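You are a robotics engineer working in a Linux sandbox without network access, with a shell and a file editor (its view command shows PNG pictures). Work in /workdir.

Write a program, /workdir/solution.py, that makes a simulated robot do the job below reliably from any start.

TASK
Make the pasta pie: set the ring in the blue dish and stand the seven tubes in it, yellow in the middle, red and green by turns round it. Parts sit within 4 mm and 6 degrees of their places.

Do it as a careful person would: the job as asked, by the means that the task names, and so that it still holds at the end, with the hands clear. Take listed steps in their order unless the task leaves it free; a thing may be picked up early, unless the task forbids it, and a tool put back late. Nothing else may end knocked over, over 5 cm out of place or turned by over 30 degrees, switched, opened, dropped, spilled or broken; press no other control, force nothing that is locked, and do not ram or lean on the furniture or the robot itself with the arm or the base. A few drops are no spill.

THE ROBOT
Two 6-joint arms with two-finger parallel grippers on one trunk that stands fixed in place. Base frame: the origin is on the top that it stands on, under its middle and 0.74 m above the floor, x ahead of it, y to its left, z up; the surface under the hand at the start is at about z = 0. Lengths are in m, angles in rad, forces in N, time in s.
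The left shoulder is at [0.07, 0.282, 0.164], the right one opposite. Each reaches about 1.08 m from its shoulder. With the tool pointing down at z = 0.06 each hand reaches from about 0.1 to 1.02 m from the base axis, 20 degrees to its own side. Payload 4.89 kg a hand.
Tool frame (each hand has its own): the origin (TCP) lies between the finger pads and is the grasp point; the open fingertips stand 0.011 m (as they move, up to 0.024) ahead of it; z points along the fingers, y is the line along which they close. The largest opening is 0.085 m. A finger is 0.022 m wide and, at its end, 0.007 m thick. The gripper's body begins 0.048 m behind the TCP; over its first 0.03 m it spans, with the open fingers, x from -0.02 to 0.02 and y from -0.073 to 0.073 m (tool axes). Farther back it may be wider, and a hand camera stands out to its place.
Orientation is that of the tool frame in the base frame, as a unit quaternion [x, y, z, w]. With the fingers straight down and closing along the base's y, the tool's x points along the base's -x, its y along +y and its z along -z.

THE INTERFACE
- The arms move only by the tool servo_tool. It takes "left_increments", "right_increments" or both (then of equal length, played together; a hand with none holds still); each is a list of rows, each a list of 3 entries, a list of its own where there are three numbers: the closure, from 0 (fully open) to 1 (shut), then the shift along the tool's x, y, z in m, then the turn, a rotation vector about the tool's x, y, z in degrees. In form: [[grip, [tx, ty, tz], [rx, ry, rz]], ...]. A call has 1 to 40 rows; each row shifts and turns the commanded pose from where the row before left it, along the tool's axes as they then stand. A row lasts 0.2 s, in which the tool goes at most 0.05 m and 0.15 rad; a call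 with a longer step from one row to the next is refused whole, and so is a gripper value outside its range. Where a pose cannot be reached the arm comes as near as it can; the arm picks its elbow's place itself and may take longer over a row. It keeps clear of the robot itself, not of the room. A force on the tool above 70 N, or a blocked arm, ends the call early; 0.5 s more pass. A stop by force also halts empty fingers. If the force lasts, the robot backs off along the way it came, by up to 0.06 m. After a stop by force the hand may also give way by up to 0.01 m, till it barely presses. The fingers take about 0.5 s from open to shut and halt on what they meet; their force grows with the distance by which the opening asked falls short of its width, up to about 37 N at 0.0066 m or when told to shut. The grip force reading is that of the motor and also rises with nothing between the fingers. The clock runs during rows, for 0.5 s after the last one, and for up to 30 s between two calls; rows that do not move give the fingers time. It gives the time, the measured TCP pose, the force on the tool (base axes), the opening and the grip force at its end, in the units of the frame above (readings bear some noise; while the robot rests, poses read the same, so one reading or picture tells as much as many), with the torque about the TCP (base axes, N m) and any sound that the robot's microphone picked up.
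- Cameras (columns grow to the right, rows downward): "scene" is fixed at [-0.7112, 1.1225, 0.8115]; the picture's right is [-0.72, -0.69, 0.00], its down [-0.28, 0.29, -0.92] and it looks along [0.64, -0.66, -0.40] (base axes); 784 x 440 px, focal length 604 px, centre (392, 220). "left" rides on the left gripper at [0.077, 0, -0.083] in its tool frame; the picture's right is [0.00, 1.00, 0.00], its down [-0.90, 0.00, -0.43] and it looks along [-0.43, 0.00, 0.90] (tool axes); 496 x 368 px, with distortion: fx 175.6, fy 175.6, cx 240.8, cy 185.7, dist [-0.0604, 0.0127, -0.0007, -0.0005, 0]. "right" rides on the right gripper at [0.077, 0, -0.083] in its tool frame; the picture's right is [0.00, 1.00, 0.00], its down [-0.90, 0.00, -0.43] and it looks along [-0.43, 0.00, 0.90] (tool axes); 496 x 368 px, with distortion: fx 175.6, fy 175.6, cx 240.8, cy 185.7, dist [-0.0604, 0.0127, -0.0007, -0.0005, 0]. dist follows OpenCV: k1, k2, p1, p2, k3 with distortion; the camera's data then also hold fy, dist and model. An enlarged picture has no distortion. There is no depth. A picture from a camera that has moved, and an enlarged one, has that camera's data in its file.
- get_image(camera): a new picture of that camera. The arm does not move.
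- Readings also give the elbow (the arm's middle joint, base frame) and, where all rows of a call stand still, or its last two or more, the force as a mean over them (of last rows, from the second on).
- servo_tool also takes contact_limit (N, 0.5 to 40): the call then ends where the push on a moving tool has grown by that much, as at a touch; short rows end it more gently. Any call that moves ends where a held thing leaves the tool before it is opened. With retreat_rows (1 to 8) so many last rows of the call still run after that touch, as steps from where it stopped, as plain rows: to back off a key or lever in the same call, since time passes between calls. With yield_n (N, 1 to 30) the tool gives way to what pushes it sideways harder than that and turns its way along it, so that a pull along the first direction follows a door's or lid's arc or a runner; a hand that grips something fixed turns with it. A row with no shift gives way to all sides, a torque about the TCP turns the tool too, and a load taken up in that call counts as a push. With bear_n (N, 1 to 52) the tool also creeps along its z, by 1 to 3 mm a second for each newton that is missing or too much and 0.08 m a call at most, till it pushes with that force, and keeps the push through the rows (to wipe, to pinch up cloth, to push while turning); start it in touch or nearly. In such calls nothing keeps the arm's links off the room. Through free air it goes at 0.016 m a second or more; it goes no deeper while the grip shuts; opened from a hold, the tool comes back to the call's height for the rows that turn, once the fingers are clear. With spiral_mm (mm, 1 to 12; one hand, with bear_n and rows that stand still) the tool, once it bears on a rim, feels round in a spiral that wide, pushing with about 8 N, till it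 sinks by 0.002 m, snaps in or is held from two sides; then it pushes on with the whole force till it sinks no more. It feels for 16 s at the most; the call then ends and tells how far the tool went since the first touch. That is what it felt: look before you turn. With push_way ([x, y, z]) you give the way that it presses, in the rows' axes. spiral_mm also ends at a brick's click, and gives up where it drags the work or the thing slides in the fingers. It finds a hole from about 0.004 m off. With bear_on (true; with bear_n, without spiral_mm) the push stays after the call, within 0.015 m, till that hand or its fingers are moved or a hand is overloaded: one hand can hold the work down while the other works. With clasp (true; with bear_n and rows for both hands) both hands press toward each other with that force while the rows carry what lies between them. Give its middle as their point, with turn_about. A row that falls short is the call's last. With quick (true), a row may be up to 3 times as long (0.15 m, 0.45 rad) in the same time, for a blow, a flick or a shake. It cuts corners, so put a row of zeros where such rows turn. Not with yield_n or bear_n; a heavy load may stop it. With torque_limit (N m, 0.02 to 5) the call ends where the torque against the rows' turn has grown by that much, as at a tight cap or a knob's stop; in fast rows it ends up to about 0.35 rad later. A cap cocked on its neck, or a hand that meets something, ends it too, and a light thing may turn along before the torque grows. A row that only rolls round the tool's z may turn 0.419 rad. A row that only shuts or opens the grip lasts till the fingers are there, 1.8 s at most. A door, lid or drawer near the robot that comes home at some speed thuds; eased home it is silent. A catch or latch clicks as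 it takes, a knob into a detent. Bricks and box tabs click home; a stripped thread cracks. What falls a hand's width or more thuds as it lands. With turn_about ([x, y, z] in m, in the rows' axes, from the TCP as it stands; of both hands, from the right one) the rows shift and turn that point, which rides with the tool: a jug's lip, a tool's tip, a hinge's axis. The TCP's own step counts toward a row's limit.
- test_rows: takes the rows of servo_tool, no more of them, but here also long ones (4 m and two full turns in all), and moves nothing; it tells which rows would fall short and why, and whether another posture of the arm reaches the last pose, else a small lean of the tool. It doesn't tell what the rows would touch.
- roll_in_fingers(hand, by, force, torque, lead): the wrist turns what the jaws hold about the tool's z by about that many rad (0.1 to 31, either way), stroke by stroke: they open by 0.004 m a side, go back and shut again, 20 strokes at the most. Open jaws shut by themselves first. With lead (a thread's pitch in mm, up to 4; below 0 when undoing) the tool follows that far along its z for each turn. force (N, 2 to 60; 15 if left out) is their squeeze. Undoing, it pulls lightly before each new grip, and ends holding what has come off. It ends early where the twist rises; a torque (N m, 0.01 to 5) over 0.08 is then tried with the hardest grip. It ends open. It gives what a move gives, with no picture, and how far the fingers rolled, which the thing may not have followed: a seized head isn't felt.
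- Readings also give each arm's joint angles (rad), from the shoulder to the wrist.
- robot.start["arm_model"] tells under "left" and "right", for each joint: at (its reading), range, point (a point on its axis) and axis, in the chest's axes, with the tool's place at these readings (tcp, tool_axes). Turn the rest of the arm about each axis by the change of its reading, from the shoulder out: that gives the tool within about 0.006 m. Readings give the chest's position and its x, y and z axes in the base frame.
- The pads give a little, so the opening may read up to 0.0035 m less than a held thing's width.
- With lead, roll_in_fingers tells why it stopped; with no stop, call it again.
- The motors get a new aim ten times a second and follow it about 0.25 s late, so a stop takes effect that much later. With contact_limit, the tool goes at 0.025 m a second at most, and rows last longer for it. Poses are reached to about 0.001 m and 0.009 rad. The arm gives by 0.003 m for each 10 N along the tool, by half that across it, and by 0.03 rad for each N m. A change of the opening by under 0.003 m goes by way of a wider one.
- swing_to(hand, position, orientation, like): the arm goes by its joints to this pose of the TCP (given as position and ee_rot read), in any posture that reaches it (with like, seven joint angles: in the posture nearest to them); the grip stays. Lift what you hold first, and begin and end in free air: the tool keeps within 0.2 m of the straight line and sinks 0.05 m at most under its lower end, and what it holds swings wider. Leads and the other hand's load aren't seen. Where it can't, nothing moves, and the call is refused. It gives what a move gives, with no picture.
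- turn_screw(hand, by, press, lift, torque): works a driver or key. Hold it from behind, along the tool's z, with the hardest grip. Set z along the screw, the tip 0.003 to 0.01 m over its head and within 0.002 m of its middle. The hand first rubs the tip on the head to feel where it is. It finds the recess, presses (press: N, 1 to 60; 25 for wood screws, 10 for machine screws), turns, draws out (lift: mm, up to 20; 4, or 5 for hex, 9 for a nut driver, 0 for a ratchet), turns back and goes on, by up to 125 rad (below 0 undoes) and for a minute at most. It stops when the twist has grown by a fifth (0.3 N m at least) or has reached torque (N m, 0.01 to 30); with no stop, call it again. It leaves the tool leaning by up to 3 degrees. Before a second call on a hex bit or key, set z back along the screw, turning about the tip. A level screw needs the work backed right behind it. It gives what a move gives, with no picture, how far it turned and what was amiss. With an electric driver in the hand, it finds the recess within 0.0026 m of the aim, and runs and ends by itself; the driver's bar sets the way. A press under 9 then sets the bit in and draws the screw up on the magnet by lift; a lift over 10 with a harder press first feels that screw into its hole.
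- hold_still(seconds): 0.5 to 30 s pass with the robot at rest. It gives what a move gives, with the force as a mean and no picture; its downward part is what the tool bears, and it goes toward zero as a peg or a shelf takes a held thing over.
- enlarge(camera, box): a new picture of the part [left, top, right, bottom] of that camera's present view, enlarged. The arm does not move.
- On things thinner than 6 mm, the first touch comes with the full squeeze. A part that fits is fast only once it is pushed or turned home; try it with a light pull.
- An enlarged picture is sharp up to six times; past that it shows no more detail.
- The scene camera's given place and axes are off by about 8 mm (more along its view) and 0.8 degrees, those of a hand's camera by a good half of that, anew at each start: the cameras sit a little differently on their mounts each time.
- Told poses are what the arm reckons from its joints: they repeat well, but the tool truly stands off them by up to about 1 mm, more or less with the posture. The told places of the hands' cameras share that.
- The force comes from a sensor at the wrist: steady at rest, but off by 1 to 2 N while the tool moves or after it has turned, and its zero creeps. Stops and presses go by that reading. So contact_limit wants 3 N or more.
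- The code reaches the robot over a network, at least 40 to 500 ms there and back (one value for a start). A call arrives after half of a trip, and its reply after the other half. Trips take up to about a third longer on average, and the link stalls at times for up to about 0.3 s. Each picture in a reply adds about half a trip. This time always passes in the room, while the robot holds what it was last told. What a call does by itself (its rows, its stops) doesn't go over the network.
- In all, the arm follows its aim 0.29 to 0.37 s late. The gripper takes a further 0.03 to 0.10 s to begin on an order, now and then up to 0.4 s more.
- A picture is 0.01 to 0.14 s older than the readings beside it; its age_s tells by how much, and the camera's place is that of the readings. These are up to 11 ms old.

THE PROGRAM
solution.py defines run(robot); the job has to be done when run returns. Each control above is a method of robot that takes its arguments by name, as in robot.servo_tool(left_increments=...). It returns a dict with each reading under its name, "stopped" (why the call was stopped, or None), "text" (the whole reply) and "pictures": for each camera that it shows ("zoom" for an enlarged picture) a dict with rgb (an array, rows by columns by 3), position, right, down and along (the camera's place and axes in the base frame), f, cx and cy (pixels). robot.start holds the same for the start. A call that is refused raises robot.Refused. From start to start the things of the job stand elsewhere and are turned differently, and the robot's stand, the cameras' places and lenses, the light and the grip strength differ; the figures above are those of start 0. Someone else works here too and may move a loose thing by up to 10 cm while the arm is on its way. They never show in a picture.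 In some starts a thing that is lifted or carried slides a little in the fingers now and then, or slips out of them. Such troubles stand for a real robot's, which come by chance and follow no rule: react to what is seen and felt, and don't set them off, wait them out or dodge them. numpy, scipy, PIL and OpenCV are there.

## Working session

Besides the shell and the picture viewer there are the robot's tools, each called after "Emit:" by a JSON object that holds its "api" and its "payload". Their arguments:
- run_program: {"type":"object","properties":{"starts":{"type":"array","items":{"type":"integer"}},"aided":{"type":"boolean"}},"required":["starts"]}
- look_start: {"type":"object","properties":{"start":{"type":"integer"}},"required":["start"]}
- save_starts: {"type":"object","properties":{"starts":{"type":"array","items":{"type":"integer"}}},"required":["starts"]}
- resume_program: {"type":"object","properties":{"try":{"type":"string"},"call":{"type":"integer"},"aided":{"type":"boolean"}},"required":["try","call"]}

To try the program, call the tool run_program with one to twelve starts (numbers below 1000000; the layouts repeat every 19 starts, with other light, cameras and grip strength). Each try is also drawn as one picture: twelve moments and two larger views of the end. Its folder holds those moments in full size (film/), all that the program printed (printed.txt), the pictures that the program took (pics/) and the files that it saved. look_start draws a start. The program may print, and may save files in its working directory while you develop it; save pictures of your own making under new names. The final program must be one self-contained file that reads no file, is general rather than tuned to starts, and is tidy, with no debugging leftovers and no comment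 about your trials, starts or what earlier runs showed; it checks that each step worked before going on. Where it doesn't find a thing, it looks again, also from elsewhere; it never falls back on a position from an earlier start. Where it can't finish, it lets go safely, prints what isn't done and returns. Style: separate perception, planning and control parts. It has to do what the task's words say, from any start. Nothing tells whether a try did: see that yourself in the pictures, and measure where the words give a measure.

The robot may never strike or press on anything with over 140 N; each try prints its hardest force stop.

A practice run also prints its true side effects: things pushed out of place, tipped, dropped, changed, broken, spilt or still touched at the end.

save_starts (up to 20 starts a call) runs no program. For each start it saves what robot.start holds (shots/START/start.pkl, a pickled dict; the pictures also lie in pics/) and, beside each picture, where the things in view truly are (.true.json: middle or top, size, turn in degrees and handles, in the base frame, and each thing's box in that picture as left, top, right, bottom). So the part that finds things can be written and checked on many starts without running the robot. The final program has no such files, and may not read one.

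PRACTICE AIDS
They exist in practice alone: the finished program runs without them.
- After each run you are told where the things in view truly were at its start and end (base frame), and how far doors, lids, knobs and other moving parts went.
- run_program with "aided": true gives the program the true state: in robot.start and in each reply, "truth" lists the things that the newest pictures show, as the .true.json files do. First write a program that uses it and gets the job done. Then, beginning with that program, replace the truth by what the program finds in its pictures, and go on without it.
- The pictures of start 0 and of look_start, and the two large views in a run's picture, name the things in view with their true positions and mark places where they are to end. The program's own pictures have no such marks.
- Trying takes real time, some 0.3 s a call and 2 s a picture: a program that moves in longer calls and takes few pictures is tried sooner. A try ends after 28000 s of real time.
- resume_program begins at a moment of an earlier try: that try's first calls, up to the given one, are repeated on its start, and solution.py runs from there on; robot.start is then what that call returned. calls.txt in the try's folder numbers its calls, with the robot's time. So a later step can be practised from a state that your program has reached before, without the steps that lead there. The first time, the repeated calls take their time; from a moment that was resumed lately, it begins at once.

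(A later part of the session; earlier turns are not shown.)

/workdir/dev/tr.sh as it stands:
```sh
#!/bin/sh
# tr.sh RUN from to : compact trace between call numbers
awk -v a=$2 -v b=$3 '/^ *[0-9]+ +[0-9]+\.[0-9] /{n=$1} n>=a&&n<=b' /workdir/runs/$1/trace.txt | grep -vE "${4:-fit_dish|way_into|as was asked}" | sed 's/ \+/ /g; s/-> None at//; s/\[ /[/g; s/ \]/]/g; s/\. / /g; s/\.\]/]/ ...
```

```bash
cd /workdir/runs; W=150 ../dev/tr.sh 027_start213 378 418 | grep -E "feel_to|look_closely|SETB|approach" | cut -d' ' -f2,4-; echo; W=190 ../dev/tr.sh 027_start128 285 425 | grep -E "0.0220|look_closely|SETB|approach|sound" | cut -d' ' -f2,4- | cut -c1-130; grep -c ways_out 027_*/trace.txt; grep -h ways_out 027_*/trace.txt | grep -v '> \[\]' | cut -c1-200
```

```text
381 approach  -> V([329.5 -188.8 29] z[-0.2 0.6 -0.8] x[-0.2 0.8 0.6] o50 c5.0 rp-55) 
382 look_closely r[324.6 -170.8 15] t90.0 -> r[325.3 -174.2 15] t90.0 
384 approach  -> V([332.2 -195.2 27.7] z[-0.2 0.7 -0.7] x[-0.2 0.7 0.7] o50 c6.0 rp-45) (1.3s)
386 feel_to right [332.2 -195.2 52.7] 0.0050 6 -> 0.0001 at[332.4 -195.4 52.8] w50.4 F[0.1, -0.1, 0.3] 
387 feel_to right [332.2 -195.2 27.7] 0.0030 5 -> 0.0040 at[332.7 -195.3 31.7] w50.4 F[0.1, 0.4, 1.1] 
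387 SETBACK the fingers met something on the way down ['next_step', 'add_tube', 'stand_in_pie', 'take']
415 approach  -> V([329.9 -190.5 29] z[-0.2 0.5 -0.8] x[-0.2 0.8 0.6] o50 c5.3 rp-55) 
416 look_closely r[324.5 -172.6 15] t90.0 -> r[324.8 -173.9 15] t90.0 
418 approach  -> V([329.2 -192 29] z[-0.1 0.6 -0.8] x[-0.2 0.8 0.6] o50 c5.2 rp-55) 

289 approach  -> V([311.9 -198.5 64.9] z[-0.3 -0.2 -0.9] x[-0.8 -0.5 0.3] o50 c3.4 rp20) 
290 look_closely y[305.7 -202.1 34] -> y[306 -201.3 34] 
292 approach  -> V([312.2 -197.7 64.9] z[-0.3 -0.2 -0.9] x[-0.8 -0.5 0.3] o50 c3.4 rp20) 
296 set_opening right 0.0220 [311.5 -198.2 64.4] w29.9 F[-0.1, -0.1, 0.2] 
299 SETBACK stopped in row 11 (right hand): the held thing left the tool; the commanded pose is now the measured one ['next_step',
332 approach  -> V([130.6 -251.4 27.7] z[-0.7 -0.2 -0.7] x[-0.7 -0.2 0.7] o50 c4.9 rp-45) 
333 look_closely y[109.2 -257.3 15] t90.0 -> y[110.5 -256.8 15] t90.0 
335 approach  -> V([131.8 -250.6 27.7] z[-0.7 -0.2 -0.7] x[-0.7 -0.2 0.7] o50 c4.9 rp-45) 
339 set_opening right 0.0220 [132.1 -250.8 28.2] w29.9 F[0.2, 0.0, 0.7] 
342 SETBACK stopped in row 18 (right hand): the held thing left the tool; the commanded pose is now the measured one ['next_step',
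383 approach  -> V([161.2 -105.3 60.6] z[0 0 -1] x[-0.5 0.9 0] o50 c0.0 rp0) 
384 look_closely y[161.2 -105.3 24] -> y[160.6 -105.7 24] 
386 approach  -> V([160.6 -105.7 60.6] z[0 0 -1] x[-0.5 0.9 0] o50 c0.0 rp0) 
390 set_opening left 0.0220 [160.5 -105.7 60.9] w29.7 F[-0.3, -0.5, -0.2] 
393 approach  -> V([255.1 11.2 80.7] z[0 0 -1] x[-0.6 0.8 0] o34 c3.3 rp0) 
412 approach  -> V([68 -74.6 54.9] z[-0.2 0.2 -0.9] x[-0.7 0.7 0.3] o50 c3.2 rp20) (1.2s)
413 look_closely g[63 -69.5 24] -> g[61.4 -69.9 24] 
415 approach  -> V([66.4 -75 54.9] z[-0.2 0.2 -0.9] x[-0.7 0.7 0.3] o50 c3.3 rp20) (1.3s)
419 set_opening left 0.0220 [67.1 -74.6 55] w29.9 F[-0.1, 0.0, -0.2] 
422 approach  -> V([341.1 91.4 54.9] z[-0.3 0.2 -0.9] x[-0.8 0.5 0.3] o64 c1.4 rp0) 
027_start128/trace.txt:26
027_start212/trace.txt:27
027_start213/trace.txt:27
```

```bash
cd /workdir/dev && cat build.sh && wc -l p*_*.py && cat p0_common.py && cat p2_planning.py
```

```text
#!/bin/sh
# build.sh [max setbacks]: with an argument, adds the dev tail
cd /workdir/dev
cat p0_common.py > ../solution.py; for p in p1_perception.py p2_planning.py p3_control.py; do printf '\n\n' >> ../solution.py; cat $p >> ../solution.py; done
python3 - <<'P'
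import re
s=open('/workdir/solution.py').read(); open('/workdir/solution.py','w').write(re.sub(r'\n{4,}','\n\n\n',s))
P
cp ../solution.py lib.py
if [ -n "$1" ]; then cat tail.py >> ../solution.py; echo "_MAXSB=$1" >> ../solution.py; fi
python3 -c "import ast;ast.parse(open('/workdir/solution.py').read())"
  216 p0_common.py
  729 p1_perception.py
  450 p2_planning.py
  480 p3_control.py
   22 pocket_tail.py
 1897 total
"""Pasta pie: set the baking ring in the blue dish and stand seven tubes in it.

The program works in rounds. Each round it looks at the table and into the dish
with the hand cameras, does the next step that is still missing, and so checks
the step before it. The file has four parts: shapes, perception, planning and
control. Lengths are in metres and angles in radians; a pose is a 4 x 4 matrix
in the base frame.
"""
import copy
import itertools
from contextlib import suppress
from dataclasses import dataclass, field, replace

import cv2
import numpy as np
from scipy.ndimage import gaussian_filter1d, map_coordinates
from scipy.optimize import least_squares
from scipy.spatial.transform import Rotation

# =============================================================================
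# Shapes
# =============================================================================

DEG = np.pi / 180
UP = np.array([0.0, 0.0, 1.0])

TUBE_RADIUS, TUBE_LENGTH = 0.015, 0.048
FILLING_RADIUS, FILLING_DEPTH, LIP_DEPTH = 0.01263, 0.0015, 0.00085
RING_RADIUS, RING_WALL, RING_HEIGHT = 0.048, 0.003, 0.034  # radius to mid-wall
RIM_RADIUS = 0.0485  # of the bright band that the ring's top shows
CLASP_REACH, CLASP_HALF = 0.056, np.array([0.0056, 0.01, 0.01])
DISH_RADIUS, DISH_BORE, DISH_HEIGHT, DISH_FLOOR = 0.0599, 0.051, 0.0167, 0.008
TABLE_HALF = np.array([0.4, 0.6])
BOARD_COUNT, BOARD_HALF = 2, np.array([0.065, 0.07, 0.005])
LEAFLET_WIDTH, LEAFLET_LENGTH, LEAFLET_DEPTH, LEAFLET_LEAN = 0.42, 0.297, 0.195, 30 * DEG

# The pie as the leaflet draws it: the ring's clasp as seen from the robot, then
# each tube in the leaflet's order, with its bearing from the clasp (None: middle).
CLASP_BEARING = -110 * DEG
TUBE_PITCH = 0.031
RECIPE = (("green", 140), ("red", 80), ("red", 200), ("green", 260),
          ("yellow", None), ("green", 20), ("red", 320))
COLOURS = ("green", "red", "yellow")
TOLERANCE = 0.004

FULL_OPENING = 0.085


def unit(vectors):
    return vectors / np.maximum(np.linalg.norm(vectors, axis=-1, keepdims=True), 1e-12)


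def heading(angles):
    """Level unit vectors at these bearings."""
    angles = np.asarray(angles, float)
    return np.stack([np.cos(angles), np.sin(angles), np.zeros_like(angles)], -1)


def round_about(count):
    return np.arange(count) * 2 * np.pi / count


def lattice(*ranges):
    """Every combination of the given values, one to a row."""
    return np.stack(np.meshgrid(*ranges, indexing="ij"), -1).reshape(-1, len(ranges)).astype(float)


def level_gap(a, b):
    return np.linalg.norm(np.asarray(a)[..., :2] - np.asarray(b)[..., :2], axis=-1)


def turn(vector):
    return Rotation.from_rotvec(vector).as_matrix()


def turn_between(a, b):
    """Rotation vector that takes pose a to pose b, in the axes of a."""
    return Rotation.from_matrix(a[:3, :3].T @ b[:3, :3]).as_rotvec()


def tipped(axis):
    """The least rotation that takes the vertical to this axis."""
    return turn(unit(np.cross(UP, axis)) * np.arccos(np.clip(axis[2], -1, 1)))


def wrapped(angle):
    return (angle + np.pi) % (2 * np.pi) - np.pi


def make_pose(position, axes=None):
    pose = np.eye(4)
    pose[:3, 3] = position
    if axes is not None:
        pose[:3, :3] = axes
    return pose


def shifted(pose, shift):
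    return make_pose(pose[:3, 3] + shift, pose[:3, :3])


def place(pose, points):
    """Points given in the frame of a pose, in the base frame."""
    return points @ pose[:3, :3].T + pose[:3, 3]


def within(pose, points):
    """Points given in the base frame, in the frame of a pose."""
    return (points - pose[:3, 3]) @ pose[:3, :3]


def between(a, b, share):
    return make_pose(a[:3, 3] + share * (b[:3, 3] - a[:3, 3]), a[:3, :3] @ turn(share * turn_between(a, b)))


def steps(a, b, length, angle):
    """Poses along the straight way from a to b (without a), at most so far apart."""
    count = int(np.ceil(max(np.linalg.norm(b[:3, 3] - a[:3, 3]) / length,
                            np.linalg.norm(turn_between(a, b)) / angle, 1)))
    return [between(a, b, (k + 1) / count) for k in range(count)]


def pointing_down(yaw=0.0, pitch=0.0):
    """Tool axes with the fingers down; a positive pitch swings the view backward."""
    return turn(yaw * UP) @ np.diag([-1.0, 1.0, -1.0]) @ turn([0.0, pitch, 0.0])


def fingertip(opening):
    """How far the fingertips stand ahead of the TCP."""
    return float(np.interp(opening, [0.0, 0.017, 0.03, 0.043, 0.06, 0.085],
                           [0.024, 0.0242, 0.0236, 0.0224, 0.019, 0.011]))


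def hand_boxes(opening):
    """The gripper and its camera as boxes (x, y and z ranges) in the tool frame."""
    pad, tip = opening / 2, fingertip(opening)
    finger = [((-0.011, 0.011), (pad, pad + 0.007), (tip - 0.038, tip)),
              ((-0.007, 0.007), (pad + 0.007, pad + 0.0135), (tip - 0.04, tip - 0.007)),
              ((-0.014, 0.014), (pad, pad + 0.033), (-0.048, tip - 0.04))]
    mirrored = [(x, (-y[1], -y[0]), z) for x, y, z in finger]
    return finger + mirrored + [((-0.02, 0.02), (-0.073, 0.073), (-0.09, -0.048)),
                                ((-0.054, -0.03), (-0.02, 0.02), (-0.118, -0.078)),
                                ((0.06, 0.093), (-0.014, 0.014), (-0.115, -0.081))]


@dataclass(eq=False)
class Tube:
    colour: str
    centre: np.ndarray
    axis: np.ndarray = field(default_factory=UP.copy)

    @property
    def upright(self):
        return abs(self.axis[2]) > np.cos(5 * DEG)

    @property
    def top(self):
        return self.centre + self.axis * TUBE_LENGTH / 2

    @property
    def pose(self):
        across = unit(np.cross(self.axis, [1.0, 0.0, 0.0] if abs(self.axis[2]) > 0.7 else UP))
        return make_pose(self.centre, np.c_[across, np.cross(self.axis, across), self.axis])

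    def moved(self, pose):
        return Tube(self.colour, place(pose, self.centre), pose[:3, :3] @ self.axis)

    def surface(self, margin=0.0):
        rim = heading(round_about(12)) * (TUBE_RADIUS + margin)
        levels = np.linspace(-1, 1, 3) * (TUBE_LENGTH / 2 + margin)
        return place(self.pose, np.vstack([rim + UP * level for level in levels]))


@dataclass(eq=False)
class Ring:
    pose: np.ndarray  # of its foot, with x toward the clasp
    clasp_seen: bool = True

    @property
    def centre(self):
        return place(self.pose, UP * RING_HEIGHT / 2)

    @property
    def top(self):
        return place(self.pose, UP * RING_HEIGHT)

    @property
    def axis(self):
        return self.pose[:3, 2]

    @property
    def bearing(self):
        return np.arctan2(self.pose[1, 0], self.pose[0, 0])

    def moved(self, pose):
        return replace(self, pose=pose @ self.pose)

    def surface(self):
        rim = heading(round_about(36)) * (RING_RADIUS + RING_WALL / 2)
        return place(self.pose, np.vstack([rim, rim + UP * RING_HEIGHT]))


def ring_at(centre, axis=UP):
    return Ring(make_pose(centre - axis * RING_HEIGHT / 2, tipped(axis)), clasp_seen=False)


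@dataclass
class Scene:
    """What stands where. The dish and the leaflet are placed by their feet, the table by its middle."""
    table: np.ndarray = None
    leaflet: np.ndarray = None
    dish: np.ndarray = None
    ring: Ring = None
    boards: list = field(default_factory=list)
    loose: list = field(default_factory=list)  # tubes outside the dish
    in_dish: list = field(default_factory=list)
# =============================================================================
# Planning
# =============================================================================

SAFE_HEIGHT = 0.36  # of the TCP: above the leaflet
HOVER_HEIGHT = 0.135  # of the TCP: what it carries passes over all that stands on the table
TUBE_BITE, RING_BITE = 0.011, 0.017  # how far the fingertips reach below a thing's top
RELEASE_OPENING = 0.0345
NO_LOAD = np.zeros((0, 3))


class Arm:
    """Where an arm's links lie for given poses of its tool, with the elbow up."""

    def __init__(self, model, chest):
        points, axes = np.array(model["point"]) + chest, np.array(model["axis"])
        self.foot = points[0]
        self.knuckle_length = abs((points[6] - points[5]) @ axes[5])
        wrist = points[5] + axes[5] * ((points[6] - points[5]) @ axes[5])
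        self.tool_length = np.linalg.norm(model["tcp"] + chest - wrist)
        self.offset = (wrist - self.foot) @ axes[1]
        self.upper, self.fore = (np.linalg.norm(np.cross(points[b] - points[a], axes[1])) for a, b in ((1, 3), (3, 4)))
        self.most_roll = model["range"][6][1] - 8 * DEG

    def wrist(self, positions, fingers):
        """The wrist's place, the bearing of the arm's plane and the tool's x at no roll (not yet of unit length)."""
        wrist = positions - fingers * self.tool_length
        x, y, _ = (wrist - self.foot).T
        bearing = np.arctan2(y, x) - np.arcsin(np.clip(self.offset / np.hypot(x, y), -1, 1))
        return wrist, bearing, np.cross(heading(bearing + np.pi / 2), fingers)

    def roll(self, poses):
        _, _, unrolled = self.wrist(poses[:, :3, 3], poses[:, :3, 2])
        return np.arctan2(-(unrolled * poses[:, :3, 1]).sum(1), (unrolled * poses[:, :3, 0]).sum(1))

    def links(self, poses):
        """The links as (one end, other end, radius), and how awkward each posture is (inf: out of reach)."""
        positions, fingers = poses[:, :3, 3], poses[:, :3, 2]
        wrist, bearing, unrolled = self.wrist(positions, fingers)
        ahead, aside = heading(bearing), heading(bearing + np.pi / 2) * self.offset
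        knuckle = wrist + unit(unrolled) * self.knuckle_length
        out, up = ((knuckle - self.foot) * ahead).sum(1), (knuckle - self.foot)[:, 2]
        span = np.hypot(out, up)
        rise = np.arctan2(up, out) + np.arccos(
            np.clip((self.upper ** 2 + span ** 2 - self.fore ** 2) / (2 * self.upper * span), -1, 1))
        elbow = self.foot + self.upper * (ahead * np.cos(rise)[:, None] + UP * np.sin(rise)[:, None])
        links = [(self.foot + 0.3 * aside, self.foot + 1.1 * aside, 0.062),
                 (self.foot + aside, elbow + aside, 0.052),
                 (elbow, elbow + 1.1 * aside, 0.062),
                 (elbow, knuckle - aside, 0.045),
                 (knuckle - aside, knuckle, 0.045),
                 (knuckle + unit(unrolled) * 0.015, wrist, 0.045),
                 (wrist - fingers * 0.015, positions - fingers * 0.115, 0.042)]
        bend, roll = np.linalg.norm(unrolled, axis=1), np.abs(self.roll(poses))
        awkward = (ramp(span, 0.4, 0.15) + ramp(span, 0.55, 0.85) + ramp(bend, 0.7, 0.3) + ramp(out, 0.2, 0.0)
                   + ramp(-np.sign(self.foot[1]) * positions[:, 1], 0.12, 0.35) + 0.03 * roll ** 2)
        possible = ((span > 0.15) & (span < 0.97 * (self.upper + self.fore)) & (bend > 0.3) & (roll < self.most_roll)
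                    & (level_gap(wrist, self.foot) > abs(self.offset) + 0.025) & (np.abs(bearing) < 110 * DEG))
        return links, np.where(possible, awkward, np.inf)

    def sweep(self, start, goal, vias=()):
        """Poses from start to goal past these points, with the wrist rolling evenly within its range."""
        corners = np.array([start[:3, 3], *vias, goal[:3, 3]])
        along = np.r_[0.0, np.cumsum(np.linalg.norm(np.diff(corners, axis=0), axis=1) + 1e-9)]
        first, last = self.roll(np.array([start, goal]))
        swing = abs(last - first) + 1.5 * np.linalg.norm(goal[:3, 2] - start[:3, 2])
        shares = np.linspace(0, 1, int(max(along[-1] / 0.035, swing / 0.1)) + 2)[1:]
        positions = np.stack([np.interp(shares * along[-1], along, column) for column in corners.T], -1)
        fingers = unit(start[:3, 2] + shares[:, None] * (goal[:3, 2] - start[:3, 2]))
        unrolled = unit(self.wrist(positions, fingers)[2])
        return [make_pose(position, np.c_[x, np.cross(z, x), z] @ turn(UP * roll))
                for position, x, z, roll in zip(positions, unrolled, fingers, first + shares * (last - first))]


@dataclass
class Solid:
    """A box of these half sizes; with a radius, a round wall of this half thickness and half height."""
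    pose: np.ndarray
    half: tuple
    radius: float = None

    def distance(self, points):
        """Negative inside; in a thin wall the depth counts for more, lest going through it seem slight."""
        local = within(self.pose, points)
        if self.radius is not None:
            local = np.stack([np.hypot(local[..., 0], local[..., 1]) - self.radius, local[..., 2]], -1)
        beyond = np.abs(local) - self.half
        depth = np.maximum(-beyond.max(-1), 0) * max(0.005 / min(self.half), 1)
        return np.linalg.norm(np.maximum(beyond, 0), axis=-1) - depth


def rod(a, b, radius):
    a, b = np.asarray(a, float), np.asarray(b, float)
    return Solid(make_pose((a + b) / 2, tipped(unit(b - a))), (radius, np.linalg.norm(b - a) / 2), 0.0)


def low_solids(scene, but=None):
    """The things on the table."""
    solids = [Solid(board, BOARD_HALF) for board in scene.boards]
    solids += [Solid(tube.pose, (TUBE_RADIUS, TUBE_LENGTH / 2), 0.0)
               for tube in scene.loose + scene.in_dish if tube is not but]
    if scene.dish is not None:
        solids += [rod(scene.dish, scene.dish + UP * DISH_FLOOR, DISH_RADIUS),
                   Solid(make_pose(scene.dish), ((DISH_RADIUS - DISH_BORE) / 2, DISH_HEIGHT),
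                         (DISH_RADIUS + DISH_BORE) / 2)]
    if scene.ring not in (None, but):
        pose = scene.ring.pose
        solids.append(Solid(pose @ make_pose(UP * RING_HEIGHT / 2), (RING_WALL / 2, RING_HEIGHT / 2), RING_RADIUS))
        if scene.ring.clasp_seen:
            solids.append(Solid(pose @ make_pose([CLASP_REACH, 0.0, RING_HEIGHT - CLASP_HALF[2]]), CLASP_HALF))
    return solids


def tall_solids(scene, arms):
    """The robot's mast and feet, the walls at the table's far and right edges, and the leaflet."""
    solids = [rod([0, 0, 0], [0, 0, 0.06], 0.048), rod([0, 0, 0], [0, 0, 1.2], 0.022),
              Solid(make_pose([-0.015, 0.0, 0.08]), (0.078, 0.025, 0.03))]
    solids += [rod(arm.foot * [1, 1, 0], arm.foot + UP * 0.07, 0.07) for arm in arms]
    if scene.table is not None:
        solids += [Solid(make_pose(scene.table + [TABLE_HALF[0] + 1.02, 0.0, 0.0]), (1, 3, 3)),
                   Solid(make_pose(scene.table - [0.0, TABLE_HALF[1] + 1, 0.0]), (3, 1, 3))]
< truncated lines 356-415 >
..., other_pose, but=None):
        self.scene, self.arm = scene, arm
        self.low, self.tall = low_solids(scene, but), tall_solids(scene, [arm, other_arm])
        self.other_arm = [rod(place(other_pose, UP * -0.12), place(other_pose, UP * 0.02), 0.095)]
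        for (a,), (b,), radius in other_arm.links(other_pose[None])[0]:
            beyond = unit(b - a) * radius * 0.8
            self.other_arm.append(rod(a - beyond, b + beyond, radius))

    def clearance(self, poses, opening, load=NO_LOAD):
        """For each pose, the least gap that the arm, the hand and its load keep (-inf: out of reach)."""
        poses = np.asarray(poses)
        gaps = np.full(len(poses), -np.inf)
        possible = np.isfinite(self.arm.links(poses)[1])
        poses = poses[possible]
        links, _ = self.arm.links(poses)
        cloud, margins = hand_cloud(opening)
        hand = np.vstack([cloud, load]) @ poses[:, :3, :3].transpose(0, 2, 1) + poses[:, None, :3, 3]
        (inner, inner_radii), (outer, outer_radii) = beads(links[:2]), beads(links[2:])
        points, margins = np.hstack([hand, outer]), np.r_[margins, np.zeros(len(load)), outer_radii + 0.012]
        distances = np.min([solid.distance(points) for solid in self.other_arm], axis=0)
        distances[:, :len(cloud)] -= 0.01  # the robot itself keeps its hands this much farther off
        distances = np.min([distances, points[..., 2]] + [solid.distance(points) for solid in self.tall], axis=0)
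        low = points[..., 2] - margins < 0.11
        distances[low] = np.min([distances[low]] + [solid.distance(points[low]) for solid in self.low], axis=0)
        wrist, wrist_radii = beads(links[4:] + [(links[-1][1], poses[:, :3, 3], 0.04)], 4)
        own = np.linalg.norm(inner[:, :, None] - wrist[:, None], axis=-1) - inner_radii[:, None] - wrist_radii
        gaps[possible] = np.minimum((distances - margins).min(1, initial=1), own.min((1, 2), initial=1) - 0.01)
        return gaps

    def routes(self, start, goal, opening, load=NO_LOAD):
        """Ways through free air from start to goal, as lists of poses: direct, or round the robot's front, or high."""
        a, b = start[:3, 3], goal[:3, 3]
        level, high, front = max(a[2], b[2]), max(a[2], b[2], SAFE_HEIGHT), 0.3
        detours = ([],
                   [[*a[:2], level], [*b[:2], level]],
                   [[front, (a[1] + b[1]) / 4, level]],
                   [[front, a[1] / 2, level], [front, b[1] / 2, min(a[2], b[2])]],
                   [[*a[:2], high], [*b[:2], high]],
                   [[front, a[1] / 2, a[2]], [front, b[1] / 2, b[2]]],
                   [[front, (a[1] + b[1]) / 4, (level + high) / 2]],
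                   [[front, (a[1] + b[1]) / 4, high]],
                   [[*a[:2], high], [front, (a[1] + b[1]) / 4, high], [*b[:2], high]])
        at_start, at_goal = self.clearance([start, goal], opening, load)
        least = max(min(0.003, at_start, at_goal) - 0.002, -0.02)
        for vias in detours:
            poses = self.arm.sweep(start, goal, vias)
            if self.clearance(poses, opening, load)[0 if np.isfinite(at_start) else 3:].min(initial=at_goal) >= least:
                yield poses

    def ways_out(self, start, load=NO_LOAD):
        """Short straight ways from a tight place into freer air, the best first; none if it is not tight."""
        at_start = self.clearance([start], FULL_OPENING, load)[0]
        if at_start > 0.008:
            return []
        ways = [steps(start, shifted(start, 0.06 * direction), 0.011, 1)
                for direction in unit(lattice([-1, 0, 1], [-1, 0, 1], [0.1, 1]))]
        gaps = np.array([self.clearance(way, FULL_OPENING, load) for way in ways])
        return [ways[k] for k in np.argsort(-gaps[:, -1]) if min(gaps[k].min() + 0.002, gaps[k, -1]) > at_start]

    def rate(self, wishes):
        """The gap that each of these visits keeps, and its whole cost."""
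        poses, openings = np.array([wish.pose for wish in wishes]), np.array([wish.opening for wish in wishes])
        gaps = np.zeros(len(wishes))
        for opening in set(openings):
            gaps[openings == opening] = self.clearance(poses[openings == opening], opening)
        costs = np.interp(gaps, [-0.002, 0.001, 0.004, 0.015], [8, 2, 0.3, 0]) + [wish.cost for wish in wishes]
        return gaps, costs + self.arm.links(poses.reshape(-1, 4, 4))[1]

    def visits(self, start, wishes, load=NO_LOAD):
        """Those of the wished visits that can be made from the start, best first, once for each clear route."""
        gaps, costs = self.rate(wishes)
        for k in np.argsort(costs):
            if gaps[k] < -0.002:
                continue
            wish, hover = wishes[k], hover_over(wishes[k].pose)
            descent = self.clearance(steps(wish.pose, hover, 0.008, 1), wish.opening)
            if descent.min() < min(gaps[k], 0.003) - 0.001 or self.clearance([hover], FULL_OPENING, load)[0] < 0:
                continue
            for route in self.routes(start, hover, wish.opening if len(load) else FULL_OPENING, load):
                yield replace(wish, cost=costs[k], route=route)

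    def resting_places(self, start, load, pitch):
        """Wished visits that bring the load to rest on free spots of the table, with the tool at this pitch."""
        spots = table_points(self.scene, 0.035, 0.06)
        spots = spots[spots[:, 0] > 0.18 + 0.2 * np.abs(spots[:, 1])]
        room = np.min([solid.distance(spots + UP * 0.005) for solid in self.low + self.tall], axis=0)
        headroom = np.min([solid.distance(spots + UP * 0.2) for solid in self.tall], axis=0)
        above = np.array([make_pose(spot + UP * 0.06, pointing_down()) for spot in spots])
        reach = np.ptp(load @ pointing_down(0.0, pitch).T, axis=0)[:2].max() / 2
        costs = (level_gap(spots, start[:3, 3]) + level_gap(spots, self.scene.dish) + self.arm.links(above)[1]
                 + ramp(headroom, 0.15, 0.08) + 0.5 * ramp(room - reach, 0.06, 0.02)
                 + np.where(room - reach > 0.02, 0, np.inf))
        wishes = []
        for k, yaw in itertools.product(np.argsort(costs)[:min(40, np.isfinite(costs).sum())], round_about(12)):
            axes = pointing_down(yaw, pitch)
            turned = load @ axes.T
            foot = np.r_[turned.mean(0)[:2], turned[:, 2].min()]
            wishes.append(Visit(make_pose(spots[k] - foot, axes), 0.064, costs[k]))
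        return wishes

    def set_downs(self, start, held, pitch, used):
        """Visits that set the held thing down: best where it is easy to take again, and away from spots used before."""
        wishes = self.resting_places(start, held.surface(), pitch)
        resting = make_pose(np.zeros(3), pointing_down(0.0, pitch))
        grasps = sorted(grasps_of(held.moved(resting)), key=lambda grasp: grasp.cost)[:8]
        moves = [wish.pose @ np.linalg.inv(resting) for wish in wishes]
        again = [self.rate([replace(grasp, pose=move @ grasp.pose) for move in moves])[1] for grasp in grasps]
        for wish, cost in zip(wishes, np.min(again, axis=0)):
            wish.cost += min(cost, 12) + 0.5 * sum(level_gap(wish.pose[:3, 3], spot) < 0.07 for spot in used)
        return self.visits(start, wishes, held.surface())

    def pick_ups(self, start, thing, misses):
        """Visits that grasp a thing such that it can be set down again; those like earlier misses come last."""
        grasps, dead_ends = grasps_of(thing), set()
        for grasp, miss in itertools.product(grasps, misses):
            if level_gap(grasp.pose[:3, 3], miss[:3, 3]) < 0.1:
                grasp.cost += 0.5 + (np.sum(grasp.pose[:3, :3] * miss[:3, :3]) > 1 + 2 * np.cos(40 * DEG))
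        for grasp in self.visits(start, grasps):
            hover, load, pitch = grasp.route[-1], within(grasp.pose, thing.surface()), grasp.rest_pitch
            if pitch in dead_ends:
                continue
            if pitch == 0 or next(self.visits(hover, self.resting_places(hover, load, pitch), load), None):
                yield grasp
            else:
                dead_ends.add(pitch)


def grasps_of(thing):
    return ring_grasps(thing) if isinstance(thing, Ring) else tube_grasps(thing)


def grasp_at(tip, axes, width):
    """The tool's pose that brings the fingertips to this point, once they have closed."""
    return make_pose(tip - axes[:, 2] * fingertip(width), axes)


def ring_grasps(ring):
    """Grasps of the ring's wall, clear of its clasp: from above at best, with little roll left to do, else aslant."""
    grasps = []
    bearings = round_about(24)[3:-2] if ring.clasp_seen else round_about(24)
    pitches = np.array([0, 20, 35, -20, -35]) * DEG
    for bearing, side, opening, pitch in itertools.product(bearings, (-1, 1), (0.03, 0.016), pitches):
        yaw = bearing + side * np.pi / 2
        tip = place(ring.pose, heading(bearing) * RING_RADIUS + UP * (RING_HEIGHT - RING_BITE))
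        cost = 0.2 * wrapped(CLASP_BEARING + yaw) ** 2 if pitch == 0 else 4 + pitch ** 2
        grasps.append(Visit(grasp_at(tip, ring.pose[:3, :3] @ pointing_down(yaw, pitch), RING_WALL), opening,
                            cost + (opening < 0.03), pitch, RING_WALL))
    return grasps


def tube_grasps(tube):
    """Grasps of a tube: from its end at best, else aslant to stand it up, else square on to move it.

    Among close neighbours, the fingers open less and may take it near their edge.
    """
    grasps = []
    pitches = np.array([0, 20, 35, 45, 55, 65, 90, -20, -35, -45, -55, -65, -90]) * DEG
    for end, spin, pitch in itertools.product((tube, replace(tube, axis=-tube.axis)), round_about(24), pitches):
        axes = end.pose[:3, :3] @ pointing_down(spin, pitch)
        lean, slant = np.arccos(np.clip(-axes[2, 2], -1, 1)), abs(np.sin(pitch))
        if lean > 56 * DEG or abs(axes[2, 1]) > 0.55:
            continue
        cost = lean ** 2 + 2 * abs(axes[2, 1])
        fits = [(0.02, 0.008, 0.0, 0.0), (0.009, 0.008, 0.0, 0.5), (0.005, 0.004, 0.0, 1.5)]
        if pitch == 0:
            fits += [(0.004, 0.0, aside, 4 + 300 * abs(aside)) for aside in (-0.0075, -0.005, 0.005, 0.0075)]
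        for play, bite, aside, tight in fits:
            width = 2 * TUBE_RADIUS
            if slant < 0.99:
                tip = end.top - end.axis * (TUBE_BITE + 0.005 * slant) + axes @ [aside, 0.0, bite * slant]
                grasps.append(Visit(grasp_at(tip, axes, width), width + play,
                                    cost + tight + 3 * (slant > 0) + 0.6 * pitch ** 2, pitch))
                continue
            for turned, width in ((axes, width), (axes @ turn(UP * np.pi / 2), TUBE_LENGTH)):
                grasps.append(Visit(grasp_at(tube.centre + axes[:, 2] * bite, turned, width), width + play,
                                    cost + tight + 7.5, width=width))
    return grasps


# --- The pie ------------------------------------------------------------------

def ring_is_seated(scene):
    ring = scene.ring
    return (ring is not None and level_gap(ring.centre, scene.dish) < 0.003 and ring.axis[2] > np.cos(3 * DEG)
            and abs(ring.pose[2, 3] - DISH_FLOOR) < 0.0025)


def ring_is_set(scene):
    leeway = 6 * DEG if scene.in_dish else 3 * DEG
    return ring_is_seated(scene) and abs(wrapped(scene.ring.bearing - CLASP_BEARING)) < leeway


def slots(scene):
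    """The colour and the centre of each tube of the pie, midway between those that the dish and the ring give."""
    middle = np.r_[(scene.ring.centre + scene.dish)[:2] / 2, DISH_FLOOR + TUBE_LENGTH / 2]
    clasp = CLASP_BEARING + wrapped(scene.ring.bearing - CLASP_BEARING) / 2
    return [(colour, middle if bearing is None else middle + TUBE_PITCH * heading(clasp + bearing * DEG))
            for colour, bearing in RECIPE]


def fills(tube, slot, leeway):
    colour, centre = slot
    return tube.colour == colour and tube.upright and np.linalg.norm(tube.centre - centre) < leeway


def unfilled_slots(scene):
    return [number for number, slot in enumerate(slots(scene))
            if not any(fills(tube, slot, TOLERANCE) for tube in scene.in_dish)]


def empty_slots(scene):
    return [number for number, (_, centre) in enumerate(slots(scene))
            if all(level_gap(tube.surface(), centre).min() > 0.009 < level_gap(tube.centre, centre)
                   for tube in scene.in_dish)]


def strays(scene, leeway=TOLERANCE):
    """The tubes in the dish that are not in a place of theirs, the uppermost first."""
    places = slots(scene) if ring_is_set(scene) else []
    return sorted((tube for tube in scene.in_dish if not any(fills(tube, slot, leeway) for slot in places)),
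                  key=lambda tube: -tube.centre[2])


def in_the_way(scene, stray):
    """What may have to come out before a stray can be taken: the other tubes, the nearest first, and the ring."""
    tubes = sorted(scene.in_dish, key=lambda tube: level_gap(tube.centre, stray.centre))[1:]
    if scene.ring is not None and level_gap(scene.ring.centre, stray.centre) < 2 * RING_RADIUS:
        return tubes + [scene.ring]
    return tubes


def undone(scene):
    """What the pie still lacks, in words."""
    if not ring_is_set(scene):
        return ["the ring is not set in the dish", "the tubes do not stand in it"]
    lacking = [RECIPE[number][0] for number in unfilled_slots(scene)]
    return [f"{colour} tubes not in place: {lacking.count(colour)}" for colour in COLOURS if colour in lacking]


def way_into(scene, centre):
    """For the slot with this centre: where a tube passes the tops of the others, then the ring's rim, then stands."""
    offsets = np.arange(-0.005, 0.00501, 0.0001)
    spots = centre + lattice(offsets, offsets, [0.0])
    off = level_gap(spots, centre)
    to_ring = RING_RADIUS - RING_WALL / 2 - TUBE_RADIUS - level_gap(spots, scene.ring.centre)
    to_tubes = np.min([off + 1] + [level_gap(spots, tube.centre) - 2 * TUBE_RADIUS for tube in scene.in_dish], axis=0)
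    merits = (np.minimum(to_tubes, 0.0025) - 0.05 * off,
              np.minimum(np.minimum(to_ring, 3 * to_tubes + 0.0015), 0.002) - 0.05 * off,
              np.minimum(np.minimum(to_ring, to_tubes), 0.0004) - 0.2 * off - (off > 0.0015))
    return [spots[np.argmax(merit)] for merit in merits]


def holding_upright(held, centre, yaw):
    """The tool's pose that holds a tube, given in the tool's frame, upright at this centre."""
    axes = pointing_down(yaw)
    axes = tipped(axes @ held.axis).T @ axes
    return make_pose(centre - axes @ held.centre, axes)


def insertions(held, seat, yaws):
    """Visits that stand a tube on its seat or, where the fingers have no room, let it slide the last bit."""
    wishes = []
    for yaw in yaws:
        pose = holding_upright(held, seat, yaw)
        lowest = place(pose, hand_cloud(RELEASE_OPENING)[0])[:, 2].min()
        lift = max(DISH_FLOOR + TUBE_LENGTH + 0.0015 - lowest, 0.0)
        wishes += [Visit(pose, RELEASE_OPENING), Visit(shifted(pose, UP * lift), RELEASE_OPENING, 1.5)]
    return wishes
```

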